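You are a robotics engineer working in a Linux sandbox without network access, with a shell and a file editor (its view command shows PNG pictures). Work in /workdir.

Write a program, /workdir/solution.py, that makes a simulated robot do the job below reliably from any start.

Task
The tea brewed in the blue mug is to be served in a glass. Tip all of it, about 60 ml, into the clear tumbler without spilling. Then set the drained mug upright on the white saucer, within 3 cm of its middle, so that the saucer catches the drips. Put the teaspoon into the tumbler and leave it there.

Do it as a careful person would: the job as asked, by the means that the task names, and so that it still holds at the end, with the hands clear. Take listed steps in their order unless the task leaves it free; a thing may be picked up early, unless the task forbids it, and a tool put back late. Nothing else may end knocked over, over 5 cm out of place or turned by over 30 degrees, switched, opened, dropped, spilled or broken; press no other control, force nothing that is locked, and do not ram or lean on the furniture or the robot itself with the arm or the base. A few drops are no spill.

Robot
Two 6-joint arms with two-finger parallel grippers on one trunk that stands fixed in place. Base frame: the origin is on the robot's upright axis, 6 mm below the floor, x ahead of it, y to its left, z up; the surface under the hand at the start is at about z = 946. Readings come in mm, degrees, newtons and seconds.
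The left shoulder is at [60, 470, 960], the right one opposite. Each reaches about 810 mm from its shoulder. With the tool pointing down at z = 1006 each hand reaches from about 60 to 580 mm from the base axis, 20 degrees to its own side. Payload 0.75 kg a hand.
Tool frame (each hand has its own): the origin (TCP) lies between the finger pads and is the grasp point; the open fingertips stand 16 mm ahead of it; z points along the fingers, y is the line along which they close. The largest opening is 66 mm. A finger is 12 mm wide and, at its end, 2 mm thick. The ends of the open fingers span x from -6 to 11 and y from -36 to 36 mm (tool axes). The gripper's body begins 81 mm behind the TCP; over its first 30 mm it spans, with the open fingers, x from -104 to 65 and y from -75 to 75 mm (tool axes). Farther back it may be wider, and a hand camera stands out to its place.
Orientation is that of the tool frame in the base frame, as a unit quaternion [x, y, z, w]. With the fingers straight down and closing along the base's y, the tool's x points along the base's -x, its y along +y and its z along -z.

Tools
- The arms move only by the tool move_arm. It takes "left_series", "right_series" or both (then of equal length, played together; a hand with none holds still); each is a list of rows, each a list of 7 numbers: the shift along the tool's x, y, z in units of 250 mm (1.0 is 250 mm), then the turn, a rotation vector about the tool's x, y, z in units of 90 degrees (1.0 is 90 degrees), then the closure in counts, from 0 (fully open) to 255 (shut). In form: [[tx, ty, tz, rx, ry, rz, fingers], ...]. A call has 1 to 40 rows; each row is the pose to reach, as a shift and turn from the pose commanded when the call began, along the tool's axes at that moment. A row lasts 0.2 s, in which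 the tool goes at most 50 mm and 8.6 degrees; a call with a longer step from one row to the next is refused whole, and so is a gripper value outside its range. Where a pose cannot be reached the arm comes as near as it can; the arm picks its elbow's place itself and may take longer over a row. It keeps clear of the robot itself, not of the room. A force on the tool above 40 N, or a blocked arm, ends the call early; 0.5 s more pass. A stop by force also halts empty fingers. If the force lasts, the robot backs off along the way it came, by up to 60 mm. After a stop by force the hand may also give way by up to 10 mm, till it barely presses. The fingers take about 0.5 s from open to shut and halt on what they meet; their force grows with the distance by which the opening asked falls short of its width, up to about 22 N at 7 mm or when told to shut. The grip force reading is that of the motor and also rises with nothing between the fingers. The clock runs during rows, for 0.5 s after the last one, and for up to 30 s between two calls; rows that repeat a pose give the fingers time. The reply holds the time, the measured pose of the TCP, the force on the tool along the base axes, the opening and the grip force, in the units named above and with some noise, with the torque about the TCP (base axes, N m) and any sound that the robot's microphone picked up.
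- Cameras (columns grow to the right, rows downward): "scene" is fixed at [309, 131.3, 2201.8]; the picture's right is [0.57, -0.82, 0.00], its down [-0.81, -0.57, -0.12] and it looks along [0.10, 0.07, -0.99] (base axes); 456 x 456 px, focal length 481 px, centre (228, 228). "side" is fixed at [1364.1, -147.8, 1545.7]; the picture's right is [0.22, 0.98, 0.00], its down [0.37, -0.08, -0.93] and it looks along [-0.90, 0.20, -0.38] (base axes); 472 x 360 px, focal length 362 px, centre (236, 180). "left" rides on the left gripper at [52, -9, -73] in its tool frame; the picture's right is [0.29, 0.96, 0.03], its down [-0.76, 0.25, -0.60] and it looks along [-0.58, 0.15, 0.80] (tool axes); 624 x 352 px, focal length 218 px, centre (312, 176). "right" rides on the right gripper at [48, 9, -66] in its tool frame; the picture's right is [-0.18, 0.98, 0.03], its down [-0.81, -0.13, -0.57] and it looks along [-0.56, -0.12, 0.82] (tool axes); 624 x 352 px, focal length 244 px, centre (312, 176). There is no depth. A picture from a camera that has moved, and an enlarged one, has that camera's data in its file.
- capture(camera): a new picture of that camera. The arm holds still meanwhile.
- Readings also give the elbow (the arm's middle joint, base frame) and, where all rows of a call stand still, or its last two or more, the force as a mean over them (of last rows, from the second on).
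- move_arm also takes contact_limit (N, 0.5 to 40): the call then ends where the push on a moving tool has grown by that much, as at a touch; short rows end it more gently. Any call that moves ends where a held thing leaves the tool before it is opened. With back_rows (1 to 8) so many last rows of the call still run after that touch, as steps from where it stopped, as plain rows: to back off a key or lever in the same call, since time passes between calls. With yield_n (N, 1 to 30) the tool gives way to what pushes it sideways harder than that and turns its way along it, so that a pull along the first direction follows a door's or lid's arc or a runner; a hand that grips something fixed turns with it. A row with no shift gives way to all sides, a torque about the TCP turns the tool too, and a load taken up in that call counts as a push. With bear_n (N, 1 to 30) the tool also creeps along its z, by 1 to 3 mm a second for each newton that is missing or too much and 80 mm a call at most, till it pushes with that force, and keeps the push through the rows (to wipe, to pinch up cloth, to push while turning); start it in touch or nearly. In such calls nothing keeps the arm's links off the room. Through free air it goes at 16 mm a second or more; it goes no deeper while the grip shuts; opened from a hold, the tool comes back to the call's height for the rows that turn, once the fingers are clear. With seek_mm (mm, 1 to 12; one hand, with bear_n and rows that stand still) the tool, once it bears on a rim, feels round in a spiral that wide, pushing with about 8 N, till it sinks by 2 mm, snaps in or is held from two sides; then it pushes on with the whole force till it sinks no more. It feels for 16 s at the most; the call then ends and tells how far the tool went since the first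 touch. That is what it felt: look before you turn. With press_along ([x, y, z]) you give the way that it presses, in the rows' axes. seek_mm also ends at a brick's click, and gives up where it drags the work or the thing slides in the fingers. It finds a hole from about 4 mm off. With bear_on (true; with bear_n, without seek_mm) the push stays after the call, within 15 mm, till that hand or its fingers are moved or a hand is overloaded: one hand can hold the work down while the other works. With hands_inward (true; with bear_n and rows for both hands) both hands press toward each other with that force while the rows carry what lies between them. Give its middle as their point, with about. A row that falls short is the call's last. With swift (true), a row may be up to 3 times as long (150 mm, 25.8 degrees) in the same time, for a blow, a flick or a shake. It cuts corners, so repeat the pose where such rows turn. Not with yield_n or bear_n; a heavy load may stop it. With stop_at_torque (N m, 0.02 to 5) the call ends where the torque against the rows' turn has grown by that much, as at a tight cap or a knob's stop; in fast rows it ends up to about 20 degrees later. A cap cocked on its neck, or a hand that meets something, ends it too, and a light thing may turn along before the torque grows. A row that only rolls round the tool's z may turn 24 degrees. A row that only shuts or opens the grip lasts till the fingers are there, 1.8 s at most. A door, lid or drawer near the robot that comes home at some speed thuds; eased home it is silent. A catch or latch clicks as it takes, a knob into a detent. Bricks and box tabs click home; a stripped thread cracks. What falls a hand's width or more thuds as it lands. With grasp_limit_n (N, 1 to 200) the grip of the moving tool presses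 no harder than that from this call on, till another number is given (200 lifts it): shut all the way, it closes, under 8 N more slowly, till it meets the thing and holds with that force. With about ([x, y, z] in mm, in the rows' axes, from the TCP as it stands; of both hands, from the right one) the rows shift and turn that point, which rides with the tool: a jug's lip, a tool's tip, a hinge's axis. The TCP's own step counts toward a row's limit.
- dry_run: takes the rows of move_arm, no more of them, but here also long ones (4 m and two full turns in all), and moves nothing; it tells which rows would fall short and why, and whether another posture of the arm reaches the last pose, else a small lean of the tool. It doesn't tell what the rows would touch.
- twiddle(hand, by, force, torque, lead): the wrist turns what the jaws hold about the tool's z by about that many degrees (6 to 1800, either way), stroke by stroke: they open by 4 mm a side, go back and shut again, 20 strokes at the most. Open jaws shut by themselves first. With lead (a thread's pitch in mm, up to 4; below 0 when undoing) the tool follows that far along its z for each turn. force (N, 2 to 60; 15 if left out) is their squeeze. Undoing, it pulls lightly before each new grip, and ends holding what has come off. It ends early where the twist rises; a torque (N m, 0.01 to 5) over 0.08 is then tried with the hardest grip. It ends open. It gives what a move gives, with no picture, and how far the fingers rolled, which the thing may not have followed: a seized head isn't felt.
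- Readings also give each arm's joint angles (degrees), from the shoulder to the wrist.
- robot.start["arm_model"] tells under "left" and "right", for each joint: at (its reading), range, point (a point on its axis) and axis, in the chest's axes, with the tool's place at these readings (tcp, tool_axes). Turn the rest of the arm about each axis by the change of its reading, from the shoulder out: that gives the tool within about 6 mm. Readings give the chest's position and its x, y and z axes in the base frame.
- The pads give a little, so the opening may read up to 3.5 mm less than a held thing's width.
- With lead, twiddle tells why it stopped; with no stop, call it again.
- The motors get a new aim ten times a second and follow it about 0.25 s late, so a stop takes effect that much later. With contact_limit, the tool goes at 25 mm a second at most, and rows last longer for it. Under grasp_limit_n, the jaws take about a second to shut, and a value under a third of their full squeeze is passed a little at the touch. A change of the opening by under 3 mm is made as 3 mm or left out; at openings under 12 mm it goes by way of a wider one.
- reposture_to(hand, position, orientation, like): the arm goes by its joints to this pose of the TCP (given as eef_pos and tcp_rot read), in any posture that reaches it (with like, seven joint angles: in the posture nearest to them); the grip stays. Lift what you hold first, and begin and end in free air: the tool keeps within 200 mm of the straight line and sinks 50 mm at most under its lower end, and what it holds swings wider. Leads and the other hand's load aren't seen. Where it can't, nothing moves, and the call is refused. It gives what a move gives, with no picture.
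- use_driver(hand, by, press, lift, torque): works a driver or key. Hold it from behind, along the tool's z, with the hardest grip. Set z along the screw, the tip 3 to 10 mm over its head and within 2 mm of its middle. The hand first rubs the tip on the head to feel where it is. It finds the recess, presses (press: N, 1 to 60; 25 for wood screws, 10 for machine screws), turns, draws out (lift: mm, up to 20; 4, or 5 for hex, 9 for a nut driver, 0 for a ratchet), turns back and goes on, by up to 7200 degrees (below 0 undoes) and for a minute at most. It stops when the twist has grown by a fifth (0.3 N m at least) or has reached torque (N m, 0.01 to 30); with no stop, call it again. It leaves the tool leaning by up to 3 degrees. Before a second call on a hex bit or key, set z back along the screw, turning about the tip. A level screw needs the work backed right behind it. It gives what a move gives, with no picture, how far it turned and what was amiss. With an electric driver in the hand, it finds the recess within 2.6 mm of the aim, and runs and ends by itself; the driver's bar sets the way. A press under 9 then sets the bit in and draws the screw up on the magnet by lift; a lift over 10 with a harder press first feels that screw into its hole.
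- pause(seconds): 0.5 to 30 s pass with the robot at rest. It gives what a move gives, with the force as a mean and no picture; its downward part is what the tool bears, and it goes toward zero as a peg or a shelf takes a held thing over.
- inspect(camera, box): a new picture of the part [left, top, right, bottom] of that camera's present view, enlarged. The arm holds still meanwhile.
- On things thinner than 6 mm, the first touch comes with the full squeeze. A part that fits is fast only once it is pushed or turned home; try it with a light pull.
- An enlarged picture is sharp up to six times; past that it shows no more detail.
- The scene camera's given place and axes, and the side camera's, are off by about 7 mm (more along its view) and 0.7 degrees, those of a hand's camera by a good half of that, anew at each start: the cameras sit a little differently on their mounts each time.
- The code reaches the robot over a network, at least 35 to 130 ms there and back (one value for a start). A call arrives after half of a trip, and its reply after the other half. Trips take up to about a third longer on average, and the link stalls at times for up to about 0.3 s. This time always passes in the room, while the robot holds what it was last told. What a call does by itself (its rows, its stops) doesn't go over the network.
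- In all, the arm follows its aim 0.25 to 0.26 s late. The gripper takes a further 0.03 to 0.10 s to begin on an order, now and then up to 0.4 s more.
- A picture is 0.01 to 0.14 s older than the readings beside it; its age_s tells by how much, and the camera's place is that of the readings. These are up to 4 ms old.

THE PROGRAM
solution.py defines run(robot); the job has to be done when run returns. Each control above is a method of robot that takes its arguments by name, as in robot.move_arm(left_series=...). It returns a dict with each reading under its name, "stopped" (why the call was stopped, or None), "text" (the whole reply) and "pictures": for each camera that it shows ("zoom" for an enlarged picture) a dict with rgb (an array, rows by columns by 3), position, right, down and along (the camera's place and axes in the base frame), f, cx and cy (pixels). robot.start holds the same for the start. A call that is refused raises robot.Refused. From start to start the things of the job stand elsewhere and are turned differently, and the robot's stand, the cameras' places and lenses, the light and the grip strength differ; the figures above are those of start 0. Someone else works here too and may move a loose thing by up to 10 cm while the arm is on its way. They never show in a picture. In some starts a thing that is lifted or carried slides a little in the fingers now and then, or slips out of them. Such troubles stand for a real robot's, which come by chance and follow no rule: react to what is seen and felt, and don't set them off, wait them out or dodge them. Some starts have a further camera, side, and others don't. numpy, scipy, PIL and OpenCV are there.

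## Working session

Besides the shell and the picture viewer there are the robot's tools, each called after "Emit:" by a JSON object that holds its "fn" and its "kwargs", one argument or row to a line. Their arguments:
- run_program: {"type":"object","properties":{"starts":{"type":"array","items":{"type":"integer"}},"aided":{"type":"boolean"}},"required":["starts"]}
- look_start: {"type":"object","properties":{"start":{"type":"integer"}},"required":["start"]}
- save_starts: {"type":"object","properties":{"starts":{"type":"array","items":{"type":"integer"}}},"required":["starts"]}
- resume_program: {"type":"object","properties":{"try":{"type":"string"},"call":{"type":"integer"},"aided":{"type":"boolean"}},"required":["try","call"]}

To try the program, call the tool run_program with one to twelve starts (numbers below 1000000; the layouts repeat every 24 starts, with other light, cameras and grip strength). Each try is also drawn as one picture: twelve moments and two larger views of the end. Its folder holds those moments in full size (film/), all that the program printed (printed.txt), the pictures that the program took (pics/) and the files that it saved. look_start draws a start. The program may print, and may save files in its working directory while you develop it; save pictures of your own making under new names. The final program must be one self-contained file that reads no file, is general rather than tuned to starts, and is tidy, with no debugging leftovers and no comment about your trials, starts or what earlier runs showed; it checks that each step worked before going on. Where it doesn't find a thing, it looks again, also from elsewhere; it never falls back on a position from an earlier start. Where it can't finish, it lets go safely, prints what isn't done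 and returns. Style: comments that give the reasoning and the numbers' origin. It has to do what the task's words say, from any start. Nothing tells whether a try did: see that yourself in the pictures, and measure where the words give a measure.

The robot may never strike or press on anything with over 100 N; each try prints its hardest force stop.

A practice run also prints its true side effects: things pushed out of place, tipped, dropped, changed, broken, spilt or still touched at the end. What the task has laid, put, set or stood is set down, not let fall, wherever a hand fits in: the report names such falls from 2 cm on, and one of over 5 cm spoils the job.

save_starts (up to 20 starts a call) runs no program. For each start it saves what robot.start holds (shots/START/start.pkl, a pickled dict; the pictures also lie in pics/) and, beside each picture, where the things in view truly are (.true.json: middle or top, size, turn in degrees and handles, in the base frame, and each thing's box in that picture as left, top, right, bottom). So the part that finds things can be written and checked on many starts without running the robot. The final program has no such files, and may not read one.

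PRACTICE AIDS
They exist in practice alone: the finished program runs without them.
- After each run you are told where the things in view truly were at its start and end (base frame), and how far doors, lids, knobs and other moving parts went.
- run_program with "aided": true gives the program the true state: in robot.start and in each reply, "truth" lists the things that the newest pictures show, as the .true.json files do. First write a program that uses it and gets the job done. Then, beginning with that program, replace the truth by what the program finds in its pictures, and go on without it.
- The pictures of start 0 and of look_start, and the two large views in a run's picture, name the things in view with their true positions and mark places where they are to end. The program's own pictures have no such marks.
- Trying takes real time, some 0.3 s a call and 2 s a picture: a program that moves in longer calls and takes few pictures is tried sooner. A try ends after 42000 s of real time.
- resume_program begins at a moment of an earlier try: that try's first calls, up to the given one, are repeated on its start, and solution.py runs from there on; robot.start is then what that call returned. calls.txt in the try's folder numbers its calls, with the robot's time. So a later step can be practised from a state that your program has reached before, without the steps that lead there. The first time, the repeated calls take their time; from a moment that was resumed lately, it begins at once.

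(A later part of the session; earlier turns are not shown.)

```bash
cd /workdir && cat src/p3_arm* src/p4_table*
```

```text
# ---------------------------------------------------------------- the arms
# Link lengths, and the angle by which the upper arm is cranked, from the robot's arm model.
UPPER_ARM, FOREARM, HAND, CRANK = 305.9, 300.0, 200.0, 11.23
FIRM = 200.0                    # as a limit of the squeeze, this lifts it
MOVING = [0, 1, 3, 4, 5, 6]     # the readings list seven joints, of which the third is fixed


def forward(q):
    """Poses of elbow, wrist and tool, counted from the shoulder."""
    elbow = turn('z', q[0]) @ turn('y', q[1] + CRANK) @ shift(z=UPPER_ARM)
    wrist = elbow @ turn('y', q[2] - CRANK) @ shift(z=FOREARM)
    return elbow, wrist, wrist @ turn('z', q[3]) @ turn('y', q[4]) @ turn('z', q[5]) @ shift(z=HAND)


def inverse(tool, branch):
    """Joint angles for tool pose(s) counted from the shoulder, with the elbow up and the wrist bent
    to the side that branch (1 or -1) names. Out of reach, the elbow comes out straight."""
    wrist = tool[..., :3, 3] - HAND * tool[..., :3, 2]
    cosine = (np.sum(wrist ** 2, -1) - UPPER_ARM ** 2 - FOREARM ** 2) / (2 * UPPER_ARM * FOREARM)
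    bend = np.arccos(np.clip(cosine, -1, 1))
    lean = (np.arctan2(np.hypot(wrist[..., 0], wrist[..., 1]), wrist[..., 2])
            - np.arctan2(FOREARM * np.sin(bend), UPPER_ARM + FOREARM * np.cos(bend)))
    m = turn('y', -np.degrees(lean + bend)) @ turn('z', -bearing(wrist)) @ tool
    q = np.stack([np.radians(bearing(wrist)), lean, bend,
                  np.arctan2(branch * m[..., 1, 2], branch * m[..., 0, 2]),
                  branch * np.arccos(np.clip(m[..., 2, 2], -1, 1)),
                  np.arctan2(branch * m[..., 2, 1], -branch * m[..., 2, 0])], -1)
    return np.degrees(q) + (0, -CRANK, CRANK, 0, 0, 0)


def leeway(q):
    """Degrees left till the elbow is nearly straight, the wrist so straight that its two rolling
    joints whirl, or one of these at its end."""
    return np.min([q[..., 2] - 26, np.abs(q[..., 4]) - 4, 174 - np.abs(q[..., 3]), 174 - np.abs(q[..., 5])], 0)


def sag(q, load):
    """Degrees by which shoulder and elbow give way: each link's weight times its lever, with the
    factors taken from the readings. load is the share of the mug's weight that hangs on the hand."""
    lean, pitch, roll, bend = np.radians([q[..., 1] + CRANK, q[..., 1] + q[..., 2], q[..., 3], q[..., 4]])
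    elbow = UPPER_ARM * np.sin(lean)
    wrist = elbow + FOREARM * np.sin(pitch)
    tool = wrist + HAND * (np.cos(bend) * np.sin(pitch) + np.sin(bend) * np.cos(roll) * np.cos(pitch))
    return np.array([1.42 * elbow + 1.63 * wrist + (0.85 + 1.25 * load) * tool,
                     (0.9 + 1.1 * load) * (tool - elbow)]) / 1000


def hand_balls(opening):
    """Balls (x, y, z, radius) in the tool frame that cover fingers, rails, camera, motor and bracket."""
    balls = [(TIP[0] + a * x, side * (opening / 2 + y), TIP[2] - s, r) for a in (-1, 1) for side in (-1, 1)
             for s, x, y, r in ((6, 3, 1, 3), (17, 5, 4, 5), (30, 7, 7, 7), (45, 10, 12, 9), (64, 15, 15, 12))]
    balls += [(x, y, -90, 17) for x in (-8, 8) for y in (-62, -40, -15, 15, 40, 62)]
    balls += [(55, y, -81, 16) for y in (-14, 0, 14)]
    balls += [(0, 0, z, 36) for z in (-125, -160, -200)]
    return np.array(balls + [(-45, 0, -125, 24), (-78, 0, -115, 32), (-78, 0, -140, 32)], float)


class Arm:
    """One arm, moved in world poses.

    Two errors stand between a command and the tool. The soft joints stop short of their aim; that
    shows in the readings and is made up for in `follow`. And the tool is not where the readings
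    put it; that is estimated from pictures (`learn`). The estimate, `error`, holds an offset on each
    joint, a shift of the whole arm against the overhead camera's world, and the twist by which a
    held thing has slid in the fingers.
    """

    # Waist, shoulder and elbow stay this many degrees behind their aim, whichever way they move.
    FRICTION = np.array([0.15, 1.15, 0.55])

    def __init__(self, robot, side):
        self.robot, self.side = robot, side
        model = robot.start['arm_model'][side]
        self.shoulder = np.add(robot.start['chest position'], model['point'][1])
        # The left arm counts its three rolling joints the other way round.
        self.signs = np.where([1, 0, 0, 1, 0, 1], np.sign(model['axis'][0][2]), 1)
        self.error = np.zeros(15)
        # The robot's data give 2 to 6 degrees at the hand, and some 15 mm for the overhead camera.
        self.doubt = np.diag(np.array([0.8, 0.8, 0.8, 2.5, 2.5, 2.5, 12, 12, 8] + [1] * 6) ** 2)
        self.opening, self.squeeze = OPENING, FIRM
        self.load, self.cargo = 0.0, np.zeros((0, 4))   # cargo: balls that cover the held thing
        self.strength = 2.73            # the sag at which the shoulder's motor can no longer raise the arm
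        self.sense = np.zeros(3)        # the way in which each big joint moved last
        self.droop = np.zeros(3)        # what the sag formula misses in each big joint
        self.trim = np.zeros(3)         # where the wrist's play puts the TCP
        self.q = np.array(model['at'])[MOVING] * self.signs
        self.read(robot.start)
        self.command = self.reading
        self.rest = self.pose
        self.way_back = None            # the stations up to free air; None while the arm is at rest
        self.mount = self.find_mount(robot.start['pictures'][side])

    def read(self, reply):
        self.reading = shift(*reply[self.side + '_eef_pos'])
        self.reading[:3, :3] = Rotation.from_quat(reply[self.side + '_tcp_rot']).as_matrix()
        self.branch = 1 if reply[self.side + '_joint angles'][5] >= 0 else -1
        q = inverse(shift(*-self.shoulder) @ self.reading, self.branch)
        # The errors change with the posture, so the doubt grows with each joint's travel.
        travel = np.abs(wrap(q - self.q))
        self.doubt[:6, :6] += np.diag(travel * np.repeat([0.004, 0.012], 3))
        self.doubt[6:9, 6:9] += np.eye(3) * min(travel.sum() / 10, 1)
        self.q = q
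        self.width = reply[self.side + '_grip_width']

    def links(self, error):
        return shift(*(self.shoulder + error[6:9])) @ np.array(forward(self.q + error[:6]))

    @property
    def pose(self):
        """Where the tool is believed to be."""
        return self.links(self.error)[2]

    def bear(self, load):
        """Under the mug's weight the wrist gives by some degrees more than its readings show."""
        self.doubt[:6, :6] += abs(load - self.load) * np.diag([0, 0.3, 0.3, 2, 1.5, 4]) ** 2
        self.load, self.droop = load, np.zeros(3)

    def slip(self, error):
        return nudged(np.eye(4), error[9:])

    def allow_slip(self, sigma, anew=False):
        """Widen the doubt in how the held thing sits."""
        if anew:
            self.error[9:], self.doubt[9:], self.doubt[:, 9:] = 0.0, 0.0, 0.0
        self.doubt[9:, 9:] += np.diag(np.square(sigma))

    def joints(self, poses, branch):
        """The joint readings that put the tool at these world poses."""
        return inverse(shift(*-(self.shoulder + self.error[6:9])) @ poses, branch) - self.error[:6]

    def pose_at(self, q):
        return shift(*(self.shoulder + self.error[6:9])) @ forward(q + self.error[:6])[2]

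    def balls(self, fingers):
        """Balls that cover the arm as it stands, with or without the fingers and what they hold."""
        elbow, wrist, tool = self.links(self.error)
        hand = hand_balls(self.width)
        hand = np.vstack([hand, self.cargo]) if fingers else hand[hand[:, 3] > 12]
        limbs = resampled(np.array([self.shoulder, elbow[:3, 3], wrist[:3, 3]]), 24)
        return np.vstack([np.c_[apply(tool, hand[:, :3]), hand[:, 3]], np.c_[limbs, np.full(24, 38.0)]])

    # ------------------------------------------------------------ seeing
    def find_mount(self, picture):
        """The camera sits some 4 mm off its stated place; the open fingers in its picture tell where."""
        view = View.of(picture)
        view.pose = inv(self.reading) @ view.pose
        look = (fingers_outline(self.width), 'dark', 0.15)
        guess = view.search(look, [shift(*(d * view.pose[:3, 2])) for d in range(-15, 16, 3)], 40, 2)[0][1]
        fit = view.fit(look, guess, [5, 5, 5, 0.01, 0.01, 0.01], 3)
        return inv(fit.pose) @ view.pose if fit.support > 0.5 else view.pose

    def view(self):
        view = View.of(self.robot.capture(camera=self.side)['pictures'][self.side])
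        view.pose = self.mount
        for side in (-1, 1):
            # Behind the wedge a finger bulges, most of all toward the camera.
            wedge = finger_corners(side, self.width, 46)
            root = [(x, side * (self.width / 2 + y), z) for x, z in ((29, -48), (29, -60), (-22, -60))
                    for y in (4, 25)]
            for part in (wedge, np.vstack([wedge[4:], root])):
                cv2.fillConvexPoly(view.hidden, cv2.convexHull(view.project(part).astype(np.int32)), 1)
        view.hidden = cv2.dilate(view.hidden, np.ones((9, 9), np.uint8))
        view.pose = self.pose @ self.mount
        return view

    def scatter(self):
        """How far the TCP may be from where it is believed to be (one sigma, the worst way)."""
        slope = np.stack([self.links(self.error + e)[2, :3, 3] - self.pose[:3, 3] for e in np.eye(15)], 1)
        return float(np.sqrt(np.linalg.eigvalsh(slope @ self.doubt @ slope.T)[-1]))

    def learn(self, expect, fit, view, sigma):
        """Kalman update of the arm's errors. expect(error) is the pose that the fit should have given.
        sigma is the doubt in it that has nothing to do with the arm; its distance from the camera
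        comes from its size in the picture and is good to 1 % only."""
        now = expect(self.error)
        slope = np.stack([twist_between(now, expect(self.error + 0.01 * e)) / 0.01 for e in np.eye(15)], 1)
        depth = np.append(0.01 * (fit.pose - view.pose)[:3, 3], np.zeros(3))
        noise = np.diag(np.square(sigma)) + np.outer(depth, depth)
        weight = fit.information @ inv(np.eye(6) + noise @ fit.information)
        miss = twist_between(now, fit.pose)
        if miss @ weight @ inv(np.eye(6) + slope @ self.doubt @ slope.T @ weight) @ miss > 4 ** 2:
            # Four sigmas off: something has shifted, and the new picture counts for more than the old ones.
            self.doubt[6:9, 6:9] += 0.5 * np.outer(miss[:3], miss[:3]) * (self.cargo.size == 0)
            self.doubt[9:, 9:] *= 4
        self.doubt = inv(inv(self.doubt) + slope.T @ weight @ slope)
        self.error = self.error + self.doubt @ slope.T @ weight @ miss

    # ------------------------------------------------------------ moving
    def aim(self, q):
        """The command that brings the readings to q. The wrist sags too, by under a degree."""
        ahead = self.sense * self.FRICTION - np.append(0, sag(q, self.load)) - self.droop
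        aimed = forward(q + np.append(ahead, np.zeros(3)))[2]
        lift = (0.65 + 0.3 * self.load) * np.cross(aimed[:3, 2], UP)
        return nudged(aimed @ shift(z=-HAND), np.append(self.shoulder, lift)) @ shift(z=HAND)

    def send(self, commands):
        """Returns why the robot stopped, or None."""
        closure = int(round(255 * (1 - self.opening / OPENING)))
        rows = [(twist_between(np.eye(4), inv(self.command) @ c) / np.repeat([250, 90], 3)).tolist() + [closure]
                for c in commands]
        reply = self.robot.move_arm(grasp_limit_n=self.squeeze, **{self.side + '_series': rows})
        self.read(reply)
        self.command = commands[-1]
        # A row out of reach ends the call too, which only the text tells.
        stopped = 'fell short of its aim' if 'out of reach' in reply['text'] else reply['stopped']
        if stopped:
            # Rows now count from a pose that the reply doesn't give. Naming one sets that right.
            self.sense, self.command = np.zeros(3), self.reading
            self.reposture(self.q)
        return stopped

    def reposture(self, q):
        """Go by the joints. Returns whether the arm got there."""
        target = self.aim(q)
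        try:
            reply = self.robot.reposture_to(
                hand=self.side, position=target[:3, 3].tolist(), like=np.insert(q * self.signs, 2, 0.0).tolist(),
                orientation=Rotation.from_matrix(target[:3, :3]).as_quat().tolist())
        except self.robot.Refused:
            return False
        self.read(reply)
        self.command = self.reading if reply['stopped'] else target
        return not reply['stopped']

    def follow(self, path, touching=False):
        """Play tool poses, one a row. Returns why the robot stopped, or None."""
        commands, last = [self.command], self.q
        postures = self.joints(shift(*-self.trim) @ path, self.branch)
        if (leeway(postures).min() < min(leeway(last) - 1.5, 0)
                or np.abs(np.diff(np.vstack([last, postures]), axis=0)).max() > 90):
            return 'cannot go that way'
        for q in postures:
            # A joint counts as moving the other way once it has gone 0.25 degrees back.
            self.sense = np.clip(self.sense + (q - last)[:3] / 0.125, -1, 1)
            # The less strength the shoulder has to spare, the fewer degrees it can rise in a row.
            rise = max(2.4 * (self.strength + 0.15 - sag(q, self.load)[0]), 0.5)
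            for between in np.linspace(q - wrap(q - last), q, int(max(last[1] - q[1], 0) / rise) + 2)[1:]:
                commands += list(sampled([commands[-1], self.aim(between)], 45, 8)[1:])
            last = q
        # A call takes 40 rows, and its turn has to stay short of half a revolution.
        commands = commands[1:]
        while commands:
            swings = [np.linalg.norm(twist_between(self.command, c)[3:]) for c in commands[:40]]
            n = next((k for k, swing in enumerate(swings) if swing > 160), len(swings))
            stopped = self.send(commands[:n])
            if stopped:
                return stopped
            commands = commands[n:]
        if not touching:
            self.droop += 0.5 * np.clip((self.q - last)[:3], -0.8, 0.8) * (np.abs(self.sense) == 1)
            play = HAND * (self.reading[:3, 2] - forward(np.append(self.q[:3], last[3:]))[2][:3, 2])
            self.trim += 0.7 * (np.clip(play, -5, 5) - self.trim)
        return None

    def go(self, poses, speed=100.0, spin=25.0, touching=False):
        """Move straight through the poses at that many mm and degrees a second."""
        ahead = list(poses)
        # Friction alone can read as 40 N when the arm is stretched, so a first stop is followed by
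        # a slower try. A real obstacle stops that one too.
        for pace in (1.0, 0.4):
            path = sampled([self.pose] + ahead, 0.2 * speed * pace, 0.2 * spin * pace)[1:]
            stopped = self.follow(path, touching)
            if not stopped:
                return
            if 'force' not in stopped:
                break
            here = self.pose
            ahead = list(path[np.argmin([np.linalg.norm(twist_between(here, p) * np.repeat([1, 3], 3))
                                         for p in path]):])
        raise Trouble(f'the {self.side} arm {stopped}')

    def settle(self, pose, within, speed=50.0):
        """Go to a pose in free air, and again while the readings are more than `within` mm off."""
        for _ in range(3):
            self.go([pose], speed)
            if np.linalg.norm(twist_between(self.pose, pose)[:3]) < within:
                return

    def touch_down(self, start):
        """Lower the tool from a pose till it, or what it holds, rests on something. The force
        reading drowns in friction, but the soft joints then stay behind, at about 0.5 N a mm."""
        for depth in range(4, 49, 4):
            self.go([shift(z=-depth) @ start], 12.0, touching=True)
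            if self.pose[2, 3] - start[2, 3] + depth > 5.0:
                # Stay there without pressing on.
                self.sense = np.zeros(3)
                self.send([self.aim(self.q)])
                return
        raise Trouble(f'the {self.side} hand met nothing on its way down')

    def wait(self, seconds):
        self.read(self.robot.pause(seconds=seconds))

    def set_opening(self, opening):
        self.opening = opening
        # A stop halts the fingers as well.
        if self.send([self.command] * 3):
            self.send([self.command] * 3)

    def swing_to(self, pose, branch):
        """Go by the joints, high above the table: only so can the wrist change to its other side."""
        q = self.joints(pose, branch)
        for share in (0.3, 0.5, 0.7, 1.0):
            self.sense = np.sign(q - self.q)[:3]
            self.droop, self.trim = np.zeros(3), np.zeros(3)
            if self.reposture(q):
                break
            # The robot may find a way from nearer by, so go part of it with the wrist on its present side.
            nearer = self.q + share * (q - self.q)
            nearer[4] = self.branch * max(self.branch * nearer[4], 11)
            steps = np.linspace(self.q, nearer, int(np.abs(nearer - self.q).max() / 4) + 2)[1:]
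            self.go([self.pose_at(step) for step in steps], 200.0, 35.0)
        if self.branch != branch:
            raise Trouble(f'the {self.side} wrist did not turn over')

    def retire(self):
        """Back out, slowly at first, and go to rest."""
        if self.way_back is None:
            return
        way, self.way_back = self.way_back, []
        if way:
            self.go(way[:1], 40.0)
            self.go(way)
            self.set_opening(OPENING)
        self.swing_to(self.rest, 1)
        self.way_back = None


# ---------------------------------------------------------------- the table, seen from above
class Table:
    """Where the things stand, as the overhead camera shows them."""

    # The part of the table that is searched: a little more than both arms reach.
    LOW, HIGH, GRAIN = (150.0, -1100.0), (950.0, 1100.0), 2.5

    def __init__(self, robot, arms):
        self.robot, self.arms = robot, arms
        self.rise = 0.0         # correction of the camera's height
        self.places, self.fits = {}, {}
        self.bare, self.others = None, []
        self.whole = self.prepared(robot.start['pictures']['scene'])

    def prepared(self, picture, fingers_of=None):
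        """The picture with the arms marked as hidden, but for the fingers of one of them."""
        view = View.of(picture)
        view.pose[2, 3] += self.rise
        for arm in self.arms:
            balls = arm.balls(fingers=arm is not fingers_of)
            radii = (balls[:, 3] + 3) * view.f / view.local(balls[:, :3])[:, 2]
            for (u, v), radius in zip(view.project(balls[:, :3]), radii):
                cv2.circle(view.hidden, (int(u), int(v)), int(radius), 1, -1)
        return view

    def capture(self, camera):
        return self.prepared(self.robot.capture(camera=camera)['pictures'][camera])

    def zoom(self, point, half, fingers_of=None):
        """A new, enlarged picture of `half` mm around a point."""
        size = np.array(self.whole.hidden.shape[::-1])
        side = int(min(2 * half * self.whole.f / self.whole.local(point)[2], size.min()))
        left, top = np.clip(self.whole.project(point) - side / 2, 0, size - side).astype(int).tolist()
        reply = self.robot.inspect(camera='scene', box=[left, top, left + side, top + side])
        return self.prepared(reply['pictures']['zoom'], fingers_of)

    def candidates(self, name, view, count=3):
        """The likeliest places of a thing in a picture of the table, best first."""
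        height = {'mug': 60.0, 'glass': GLASS_H, 'saucer': SAUCER_H, 'spoon': 8.0}[name]
        view = view.from_above(self.LOW, self.HIGH, TABLE + height, self.GRAIN)
        if name in ('glass', 'saucer'):
            outline, kind, step = LOOKS[name]

            def bold(eye):
                # The glass's rim is about a pixel wide here, and blur spreads its edges.
                points, normals = outline(eye)
                return points + (0.7 * self.GRAIN if name == 'glass' else 0.0) * normals, normals

            middle = standing(np.append(np.add(self.LOW, self.HIGH) / 2, TABLE))
            reach = np.array(view.hidden.shape[::-1]) // 2
            return [pose for _, pose in view.search((bold, kind, step / 2), [middle], reach, 1.0, count)]
        score, yaws = self.blue_patches(view) if name == 'mug' else self.spoon_shapes(view)
        found = []
        for _ in range(count):
            u, v = cv2.minMaxLoc(score)[3]
            found.append(standing(view.at_height(np.array([u, v]), TABLE + height) - height * UP, yaws[v, u]))
            cv2.circle(score, (u, v), int(90 / self.GRAIN), -9.0, -1)
        return found

    def blue_patches(self, view):
        """Nothing else on the table is as blue as the mug: 0.3 above the table in the blue shade."""
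        shade, light, free = view.shade('blue'), -view.shade('dark'), view.hidden == 0
        table = np.median(shade[free & (light > np.median(light[free]))])
        blue = np.clip(shade - table - 0.3, 0, 0.5) ** 2 * free
        return cv2.GaussianBlur(blue, (0, 0), 35 / self.GRAIN), np.zeros(shade.shape)

    def spoon_shapes(self, view):
        """A spoon differs from the table along its handle and in its bowl, and has bare table all
        round it, which a seam or an edge has not. Returns the best agreement and its yaw, per pixel."""
        behind = np.log(cv2.medianBlur(view.rgb, 31)[..., 1].astype(np.float32) + 12)
        differs = np.abs(np.log(view.rgb[..., 1].astype(np.float32) + 12) - behind)
        differs = np.clip(differs / 0.15 - 0.3, 0, 1) * (view.hidden == 0)
        u, v = np.meshgrid(*[np.arange(-38, 39) * self.GRAIN] * 2)
        scores = []
        for c, s, _ in heading(np.arange(0, 360, 4.0)):
            x, y = c * u - s * v, np.abs(s * u + c * v)
            gap = np.hypot(np.maximum(np.abs(x) - SPOON_HALF, 0), np.maximum(y - np.interp(x, *SPOON.T[:2]), 0))
            band = (gap > 6) & (gap < 20)
            parts = (((gap == 0) & (x < 23), 1), ((gap == 0) & (x >= 23), 1),
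                     (band, -2), (band & (y < 6), -1))
            kernel = sum(weight * part / part.sum() for part, weight in parts)
            scores.append(cv2.filter2D(differs, -1, kernel.astype(np.float32)))
        return np.max(scores, 0), 4.0 * np.argmax(scores, 0)

    def examine(self, name, guess, reach, yaws=(0,)):
        """Look closely for a thing at the height of a guess and within `reach` mm of it."""
        look = LOOKS[name]
        middle = self.whole.trace(look[0], guess)[0].mean(0)
        view = self.zoom(middle, 85 + reach)
        scale = view.f / view.local(middle)[2]
        start = view.search(look, [guess @ turn('z', yaw) for yaw in yaws], reach * scale, 2.0)[0][1]
        start[:3, 3] = view.at_height(view.project(start[:3, 3]), guess[2, 3])
        # A free height takes up a size that is a few percent off, and tells the camera's own height.
        fit = view.fit(look, start, [10, 10, 25, 0.01, 0.01, 10 if name in ('mug', 'spoon') else 0.01])
        seen = view.trace(look[0], fit.pose)[0].mean(0)
        fit.above = fit.pose[2, 3] - guess[2, 3]
        fit.pose[:3, 3] += view.at_height(view.project(seen), seen[2] - fit.above) - seen
        fit.view = view
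        return fit

    @staticmethod
    def toward_handle(view, mug):
        """The mug's pose, turned so that its handle covers the blue that shows beside its body."""
        blue = view.shade('blue')
        blue = np.clip(blue - np.median(blue) - 0.15, -0.1, 0.3) * (view.hidden == 0)
        rims = [(MUG_R + 3) * heading(np.arange(0, 360, 10.0)) + z * UP for z in (0, MUG_H)]
        cv2.fillConvexPoly(blue, cv2.convexHull(view.project(apply(mug, np.vstack(rims))).astype(np.int32)), 0)
        poses = mug @ turn('z', np.arange(360.0))
        covered = values_at(cv2.GaussianBlur(blue, (0, 0), 4), view.project(apply(poses, handle_line(30))))
        return poses[np.argmax(covered.sum(1))]

    def find(self, name, views):
        """Search the pictures for a thing and note its place. Returns whether it was found."""
        yaws = (-4, -2, 0, 2, 4, 176, 178, 180, 182, 184) if name == 'spoon' else (0,)
        for guess in (guess for view in views for guess in self.candidates(name, view)):
            fit = self.examine(name, guess, 80 if name == 'mug' else 30, yaws)
            if name == 'mug':
                on_saucer = 'saucer' in self.places and apart(fit.pose, self.places['saucer']) < SAUCER_R
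                guess = shift(z=SAUCER_FLOOR * on_saucer) @ self.toward_handle(fit.view, fit.pose)
                fit = self.examine(name, guess, 8, range(-5, 6))
            if fit.in_view >= 0.6 and fit.support >= 0.6 and abs(fit.above) < 70:
                self.places[name], self.fits[name] = fit.pose, fit
                return True
        return False

    def confirm(self, name):
        """Make sure that nobody has moved a thing, as far as the arms leave it in view."""
        place = self.places[name]
        fit = self.examine(name, place, 4)
        if fit.in_view > 0.4 and (fit.support < 0.35 or apart(fit.pose, place) > 7):
            raise Trouble(f'the {name} is no longer where it was')

    def level(self):
        """The rims' sizes in the picture tell how high the camera is above the table."""
        rise = -np.median([fit.above for name, fit in self.fits.items() if name != 'spoon'] or [0.0])
        for name, fit in self.fits.items():
            seen = fit.view.trace(LOOKS[name][0], fit.pose)[0].mean(0)
            sight = seen - self.whole.pose[:3, 3]
            self.places[name] = shift(*(-rise * sight[:2] / sight[2])) @ fit.pose
        self.rise += rise
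        self.whole.pose[2, 3] += rise

    def chart(self):
        """Note where the table is bare, and what else stands on it. Bare table has no edges and is
        about as bright as beside the things, which floor and robot are not."""
        view = self.whole.from_above(self.LOW, self.HIGH, TABLE, self.GRAIN)
        shade = cv2.GaussianBlur(np.log(view.rgb.astype(np.float32) + 12), (0, 0), 1.0)
        edges = np.abs(shade - cv2.GaussianBlur(shade, (0, 0), 2.5)).max(2) > 0.06
        around = view.project(apply(np.array(list(self.places.values())), 100 * heading(np.arange(0, 360, 10.0))))
        dim = shade[..., 1] < np.median(values_at(shade[..., 1], around)) - 0.4
        taken = (edges | dim | (view.hidden > 0)).astype(np.uint8)
        taken[[0, -1]] = taken[:, [0, -1]] = 1
        self.bare = view, cv2.distanceTransform(1 - taken, cv2.DIST_L2, 3) * self.GRAIN
        # Heights don't show from above. Roundish things of a cup's size are taken to be tall.
        self.others = []
        count, labels = cv2.connectedComponents(cv2.morphologyEx(taken, cv2.MORPH_CLOSE, np.ones((7, 7))))
        for label in range(1, count):
            hull = cv2.convexHull(np.argwhere(labels.T == label))
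            centre, radius = cv2.minEnclosingCircle(hull)
            place = standing(view.at_height(np.array(centre), TABLE + 50))
            if (25 < radius * self.GRAIN < 85 and cv2.contourArea(hull) > 1.3 * radius ** 2
                    and all(apart(place, known) > 80 for known in self.places.values())):
                self.others.append((*place[:2, 3], radius * self.GRAIN, 110.0))

    def room(self, points):
        """How far bare table reaches around each point."""
        view, distance = self.bare
        return values_at(distance, view.project(points))
```

```bash
cd /workdir && cat src/p5_plan*
```

```text
# ---------------------------------------------------------------- grips and goals
# tool, entry: the tool's pose in the thing's frame when it holds it, and when the open jaws go in.
# widths: what the jaws read when they hold it. serves: whether the job can be done in this grip;
# the others only move the thing to a better place.
Grip = namedtuple('Grip', 'name tool entry opening widths dislike serves')
Hold = namedtuple('Hold', 'arm branch grip')
# paths: the ways to choose from, each a row of the thing's poses that begins in free air.
Goal = namedtuple('Goal', 'paths dislike lets_go rights_itself')

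CARRY = 45.0    # things are carried just high enough to pass over the saucer
DEPTH = 24.0    # the mug is held this far behind the fingertips, which leaves it room to slide
LOOSE = 16.0    # an opening in which a handle is just free
EMPTY = 0.6     # shut jaws that read less than this hold nothing


def mug_grips():
    def through(spot, depth, yaw, pitch):
        return spot @ turn('z', yaw) @ turn('y', 90 + pitch) @ shift(*(depth * UP - TIP))

    grips = []
    # From the side, one finger through the handle. Below its crest the bow is straight enough to lie
    # flat between the pads; on the crest the squeeze would twist it and drive it off the wedges.
    spot = shift(69, 0, 45) @ turn('y', 20)
    for side, pitch, skew in itertools.product((90, -90), (23, 29, 35, 41), (-20, -10, 0, 10, 20)):
        # Taken askew, the mug turns square to the jaws as they go in.
        tool, entry = (through(spot, depth, side, pitch) for depth in (DEPTH, 12))
        entry = standing(spot[:3, 3], skew) @ shift(*-spot[:3, 3]) @ entry
        dislike = (skew / 17) ** 2 + ((pitch - 23) / 20) ** 2
        grips.append(Grip('mug', tool, entry, 24.0, (5.0, 16.0), dislike, True))
    for around, side, pitch in itertools.product(range(60, 301, 30), (90, -90), (50, 65, 80)):
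        # By the wall from above.
        tool = turn('z', around) @ through(shift(MUG_R - 2.5, 0, MUG_H - 6), DEPTH, side, pitch)
        grips.append(Grip('mug', tool, tool, 32.0, (EMPTY, 16.0), 1.5 + ((85 - pitch) / 45) ** 2, False))
    return grips


def spoon_grips():
    grips = []
    # By the handle's edges, from where it stands 6 mm high; nearer its end the tips get no purchase.
    # Slanted jaws have one tip in the air, so they need the neck, which stands higher still.
    spots = [(-23, 0)] + [(-8, roll) for roll in (-14, 0, 14)] + [(6, roll) for roll in (-42, -28, 28, 42)]
    for (x, roll), yaw, lean, skew in itertools.product(spots, (0, 180), range(-42, 57, 14), (-25, 0, 25)):
        spot = shift(x, 0, np.interp(x, SPOON[:, 0], SPOON[:, 2]) - 1)
        slant = turn('x', roll) @ turn('y', 180 - lean) @ turn('z', yaw) @ shift(*-TIP)
        lowest = min(apply(spot @ slant, finger_corners(side, LOOSE, 1))[:, 2].min() for side in (-1, 1))
        slant = slant @ shift(z=-lowest / slant[2, 2])
        # Leaning, a fingertip stands on one corner, which counts the more the lower the handle is.
        dislike = (roll / 40) ** 2 + (lean / (6 * spot[2, 3] + 8)) ** 4 + (skew / 30) ** 2
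        grips.append(Grip('spoon', spot @ slant, spot @ turn('z', skew) @ slant, 28.0, (EMPTY, 11.0), dislike, True))
    return grips


GRIPS = {'mug': mug_grips(), 'spoon': spoon_grips()}

# Balls (x, y, z, radius) that cover a carried thing, and upright cylinders (x, radius, top) that
# cover a standing one.
CARRIED = {'mug': np.array([(*26 * heading(a)[:2], z, 16) for a in np.arange(0, 360, 45.0) for z in (14, 81)]
                           + [(0, 0, MUG_H / 2, MUG_R)]),
           'spoon': np.array([(-60, 0, 3, 10), (0, 0, 9, 8), (30, 0, 8, 14), (56, 0, 8, 14)], float)}
STANDING = {'mug': [(0, MUG_R, MUG_H), (62, 16, 86)], 'glass': [(0, GLASS_R, GLASS_H)],
            'saucer': [(0, SAUCER_R, SAUCER_H)], 'spoon': [(-47, 24, 8), (0, 24, 14), (47, 24, 14)]}

# The pour as (tilt, lip short of the glass's axis, lip above its rim). 60 ml reach the lip at about
# 67 degrees and 90 ml at 60, so the lip is in place by 55. It stays as low as 15 mm between the
# mug's wall and the rim allow, and short of the middle because the stream arcs forward.
POUR = np.array([(0, 70, 48), (15, 60, 47), (30, 44, 45), (45, 24, 42), (55, 14, 37), (65, 12, 29),
                 (75, 12, 23), (88, 10, 18), (100, 8, 16), (112, 6, 16)], float)


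def pouring(glass):
    """From any side of the glass, over the lip opposite the handle or a little beside it."""
    tilt, short, above = POUR.T
    lips = np.array([shift(-x, 0, GLASS_H + z) for x, z in zip(short, above)]) @ turn('y', tilt)
    choices = list(itertools.product(range(0, 360, 10), (-30, -15, 0, 15, 30)))
    paths = [standing(glass[:3, 3], way) @ lips @ shift(-MUG_R, 0, -MUG_H) @ turn('z', 180 + beside)
             for way, beside in choices]
    return Goal(np.array(paths), np.array([(beside / 60) ** 2 for _, beside in choices]), False, False)


def setting_down(places, dislike=0.0):
    above = places.copy()
    above[:, 2, 3] = TABLE + CARRY
    return Goal(np.stack([above, places], 1), dislike, True, True)


def onto_saucer(saucer):
    return setting_down(shift(z=SAUCER_FLOOR) @ saucer @ turn('z', np.arange(0, 360, 10.0)))


def into_glass(glass):
    """Bowl first down the middle, then leaning toward the rim on which it is to rest."""
    choices = list(itertools.product(range(0, 360, 15), (-20, 20), (2, 10, 22)))
    tip = shift(-SPOON_HALF, 0, -SPOON[-1, 2])
    paths = [[standing(glass[:3, 3], way) @ shift(-x * np.sign(lean), 0, z) @ turn('y', 90 + share * lean) @ tip
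              for x, z, share in ((3, GLASS_H + 35, 0.4), (3, GLASS_H, 0.4), (8, 45, 0.5), (15, GLASS_FLOOR + gap, 1))]
             for way, lean, gap in choices]
    # Leaning away from the hand, it sinks out of the jaws by itself. It is let go above the floor
    # only where the fingers would otherwise come too near the rim.
    return Goal(np.array(paths), np.array([0.5 * (lean > 0) + (gap / 14) ** 2 for _, lean, gap in choices]),
                True, False)


# ---------------------------------------------------------------- planning
def shortfall(value, least, ample):
    """0 where the value is ample, 3 at the least that is safe, and infinite a quarter of the way beyond."""
    share = np.maximum((ample - value) / (ample - least), 0)
    return np.where(share > 1.25, np.inf, share ** 2 + 2 * share ** 8)


def overhead(arm, tools):
    """The tool poses raised clear of everything, and drawn in till the wrist is 540 mm from the shoulder."""
    out = tools.copy()
    out[..., 2, 3] = np.maximum(out[..., 2, 3], TABLE + 240)
    wrist = out[..., :3, 3] - HAND * out[..., :3, 2] - arm.shoulder
    excess = np.hypot(wrist[..., 0], wrist[..., 1]) - np.sqrt(np.maximum(540 ** 2 - wrist[..., 2] ** 2, 200 ** 2))
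    out[..., :3, 3] -= np.maximum(excess, 0)[..., None] * heading(bearing(wrist))
    return out


def way_in(arm, tools):
    """Stations on the way to a grip: overhead, two for looking, 45 mm before the thing, and at it."""
    near = tools @ shift(z=-45)
    # A level hand has to come down behind the thing. A steep one is above it already, and with the
    # arm stretched it has to give way toward the shoulder as it rises.
    level = np.hypot(tools[..., 0, 2], tools[..., 1, 2])[..., None, None] ** 4
    back = near + level * (shift(z=15) @ tools @ shift(z=-85) - near)
    top = overhead(arm, back)
    second = back + 0.15 * (1 - level) * (top - back)
    return np.stack([top, back + 0.42 * (top - back), second, near, tools], -3)


def as_gripped(grip, place):
    """The thing's pose once it has turned square to the jaws."""
    return place @ placed(grip.entry, grip.tool) @ inv(grip.tool)


class Planner:
    """Chooses among grips and paths by cost: the sum of what each lacks in margin."""

    REGRIP = 3.0    # cost of having to set the thing down and take it anew

    def __init__(self, table, arms):
        self.table, self.arms = table, arms
        self.failed = []    # holds that did not work

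    def gaps(self, balls, radii, arm, but):
        """Least distance, for each path, between the balls and all that stands on the table."""
        cylinders = [(*(place @ shift(x))[:2, 3], radius, top, name == 'glass')
                     for name, place in self.table.places.items() if name != but for x, radius, top in STANDING[name]]
        cylinders += [(*other.rest[:2, 3], 110.0, 600.0, False) for other in self.arms if other is not arm]
        gap = np.inf
        for x, y, radius, top, hollow in cylinders + [(*other, False) for other in self.table.others]:
            beside = np.hypot(balls[..., 0] - x, balls[..., 1] - y) - radius
            beside = np.abs(beside) if hollow else np.maximum(beside, 0)
            gap = np.minimum(gap, (np.hypot(beside, np.maximum(balls[..., 2] - TABLE - top, 0)) - radii).min((1, 2)))
        return gap

    def cost(self, hold, tools, lifted=False, swept=False, opening=LOOSE):
        """Cost of each row of tool poses. lifted: the thing's weight is on the hand. swept: the
        thing itself has to keep clear of the others too."""
        arm, branch, grip = hold
        q = arm.joints(tools, branch)
        low, high = q.min(1).T, q.max(1).T
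        # The joints' ranges, less some degrees. With the elbow under 40, friction reads as a force
        # that stops the arm; with the wrist straight, its two rolling joints whirl.
        cost = (shortfall(high[1], 67, 58) + 2 * shortfall(low[2], 42, 64) + shortfall(high[2], 160, 145)
                + shortfall((branch * q[..., 4]).min(1), 11, 25) + shortfall(low[4], -99, -88)
                + shortfall(high[4], 120, 110) + shortfall(np.abs(q[..., [3, 5]]).max((1, 2)), 165, 145))
        cost += shortfall(sag(q, float(lifted and grip.name == 'mug'))[0].max(1), arm.strength, arm.strength - 0.2)
        cost[(np.abs(np.diff(q, axis=1)) > 90).any((1, 2))] = np.inf
        able = np.isfinite(cost)
        if not able.any():
            return cost
        tools, q = tools[able], q[able]
        hand = hand_balls(opening)
        body = hand[:, 3] > 12
        elbow = arm.shoulder + (turn('z', q[..., 0]) @ turn('y', q[..., 1] + CRANK))[..., None, :3, 2] * UPPER_ARM
        forearm = elbow + np.linspace(0, 0.85, 6)[:, None] * (apply(tools, -HAND * UP[None]) - elbow)
        balls = apply(tools, hand[:, :3])
        # The fingers are what the cameras aim, so they do with 5 mm less margin than the rest.
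        gap = np.minimum(self.gaps(balls, hand[:, 3] - 5 * ~body, arm, grip.name),
                         self.gaps(forearm, 38.0, arm, grip.name))
        if swept:
            thing = CARRIED[grip.name]
            gap = np.minimum(gap, self.gaps(apply(tools @ inv(grip.tool), thing[:, :3]), thing[:, 3], arm, grip.name))
        floor = (balls[:, :, body, 2] - hand[body, 3]).min((1, 2)) - TABLE
        cost[able] += 2 * shortfall(gap, 6, 26) + shortfall(floor, 8, 22)
        return cost

    def entry_cost(self, hold, places, leaving=False):
        """Cost of reaching for the thing at each place, or of leaving it there."""
        grip = hold.grip
        way = way_in(hold.arm, places @ (placed(grip.tool, grip.entry) if leaving else grip.entry))
        parts = np.arange(3)[:, None, None] / 3
        between = way[:, :-1, None] + parts * np.diff(way, axis=1)[:, :, None]
        tools = np.concatenate([between.reshape(len(way), -1, 4, 4), way[:, -1:]], 1)
        return self.cost(hold, tools, opening=LOOSE if leaving else grip.opening)

    def goal_cost(self, hold, goal):
        cost = goal.dislike + self.cost(hold, goal.paths @ hold.grip.tool, lifted=True)
        able = np.isfinite(cost)
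        if goal.lets_go and able.any():
            cost[able] += 0.5 * self.entry_cost(hold, goal.paths[able, -1], leaving=True)
        return cost

    def lift_off(self, hold, place):
        """Cost, last pose on the table and first pose in the air. At full stretch the shoulder cannot
        raise the mug, so from there it is first drawn nearer on the table."""
        inward = bearing(hold.arm.shoulder - place[:3, 3])
        choices = list(itertools.product((0, 15, 30, 50, 75), (0, -30, 30, -60, 60), (0, 25)))
        parts = np.linspace(0, 1, 4)
        slides = np.array([[shift(*part * far * heading(inward + aside)) for part in parts]
                           for far, aside, _ in choices]) @ place
        lifts = np.array([[shift(*part * (CARRY * UP + slant * heading(inward + aside))) for part in parts]
                          for _, aside, slant in choices]) @ slides[:, -1:]
        far, tool = np.array(choices)[:, 0], hold.grip.tool
        cost = (np.where(far > 0, 0.2 + far / 200 + 0.3 * self.cost(hold, slides[:, 1:] @ tool, swept=True), 0)
                + 0.5 * self.cost(hold, lifts @ tool, lifted=True)
                + 0.2 * self.cost(hold, lifts[:, 2:] @ tool, swept=True))
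        k = np.argmin(cost)
        return cost[k], slides[k, -1], lifts[k, -1]

    def route(self, hold, start, end):
        """Cost and corners of the best way for the held thing: straight, round the glass or over it."""
        middle = nudged(start, twist_between(start, end) / 2)
        ways = [[end]]
        for around, radius in itertools.product(np.arange(0, 360, 45.0), (130, 230)):
            corner = middle.copy()
            corner[:2, 3] = (self.table.places['glass'][:3, 3] + radius * heading(around))[:2]
            ways.append([corner, end])
        ways.append([shift(z=max(TABLE + MUG_H + 30 - pose[2, 3], 1)) @ pose for pose in (start, end)] + [end])
        best = np.inf, None
        for way in ways:
            poses = sampled([start] + way, 20, 6)
            steps = np.diff(poses[:, :3, 3], axis=0)
            swing = np.linalg.norm(twist_between(start, end)[3:])
            effort = (np.linalg.norm(steps, axis=1).sum() + 4 * np.abs(steps[:, 2]).sum() + 2 * swing) / 2000
            lack = self.cost(hold, poses[None, 1:] @ hold.grip.tool, lifted=True, swept=True)[0]
            best = min(best, (0.5 * lack + effort, way), key=first)
            if lack < 0.1:
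                break
        return best

    def onward(self, hold, start, goals, bound=np.inf):
        """Cost, route and path for the first goal, chosen with an eye to the later ones."""
        costs = self.goal_cost(hold, goals[0])
        # A path that begins near the present pose is the likelier to be reachable from it.
        paths = goals[0].paths
        turns = np.linalg.norm(paths[:, 0, :3, :3] - start[:3, :3], axis=(1, 2))
        best = bound, None, None
        for tried, k in enumerate(np.argsort(costs + 0.1 * turns)[:30]):
            if costs[k] >= best[0] or (tried >= 4 and best[1]):
                break
            cost, way = self.route(hold, start, paths[k, 0])
            cost += costs[k]
            if goals[1:] and cost < best[0]:
                cost += self.onward(hold, paths[k, 0], goals[1:], self.REGRIP)[0]
            if cost < best[0]:
                best = cost, way, paths[k]
        return best

    def holds(self, name, serving):
        return [Hold(arm, branch, grip) for arm in self.arms for branch in (1, -1)
                for grip in GRIPS[name] if grip.serves or not serving]

    def dislike(self, hold):
        """A hold that failed is liked less, and so are others of that arm at the same spot."""
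        alike = [0.7 + 0.7 * (other.grip is hold.grip) for other in self.failed
                 if other.arm is hold.arm and apart(other.grip.tool, hold.grip.tool) < 7]
        return hold.grip.dislike + sum(alike)

    def outlook(self, hold, goals):
        """The least that the goals can cost in this hold, leaving the routes aside."""
        costs = [self.goal_cost(hold, goal).min() for goal in goals]
        return self.dislike(hold) + costs[0] + np.minimum(costs[1:], self.REGRIP).sum()

    def best_hold(self, name, place, goals, serving=True):
        """Cost and hold in which to take the thing from that place to the goals; None if there is none."""
        entries = [(self.entry_cost(hold, place[None])[0], hold) for hold in self.holds(name, serving)]
        ranked = sorted(((entry + self.outlook(hold, goals), entry + self.dislike(hold), hold)
                         for entry, hold in entries if np.isfinite(entry)), key=first)
        best = np.inf, None
        for tried, (least, spent, hold) in enumerate(ranked):
            if least >= best[0] or (tried >= 6 and best[1]):
                break
            lift, _, lifted = self.lift_off(hold, as_gripped(hold.grip, place))
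            cost, way, _ = self.onward(hold, lifted, goals, best[0] - spent)
            if way and spent + lift + cost < best[0]:
                best = spent + lift + cost, hold
        return best

    def bare_places(self, name):
        grid = itertools.product(range(340, 720, 40), range(-640, 680, 40))
        places = np.concatenate([shift(x, y, TABLE) @ turn('z', np.arange(0, 360, 30.0)) for x, y in grid])
        for x, radius, _ in STANDING[name]:
            places = places[self.table.room((places @ shift(x))[:, :3, 3]) > radius + 25]
        return places

    def better_places(self, name, goals):
        """The goal of setting the thing down on bare table from where the goals can be reached."""
        places = self.bare_places(name)
        worth = np.full(len(places), np.inf)
        for arm in self.arms:
            outlooks = [(self.outlook(hold, goals), hold) for hold in self.holds(name, True) if hold.arm is arm]
            for outlook, hold in sorted(outlooks, key=first)[:6]:
                worth = np.minimum(worth, outlook + self.entry_cost(hold, places))
        distance = np.linalg.norm(places[:, :2, 3] - self.table.places[name][:2, 3], axis=1)
        return setting_down(places, 2 * worth + distance / 1000)
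```

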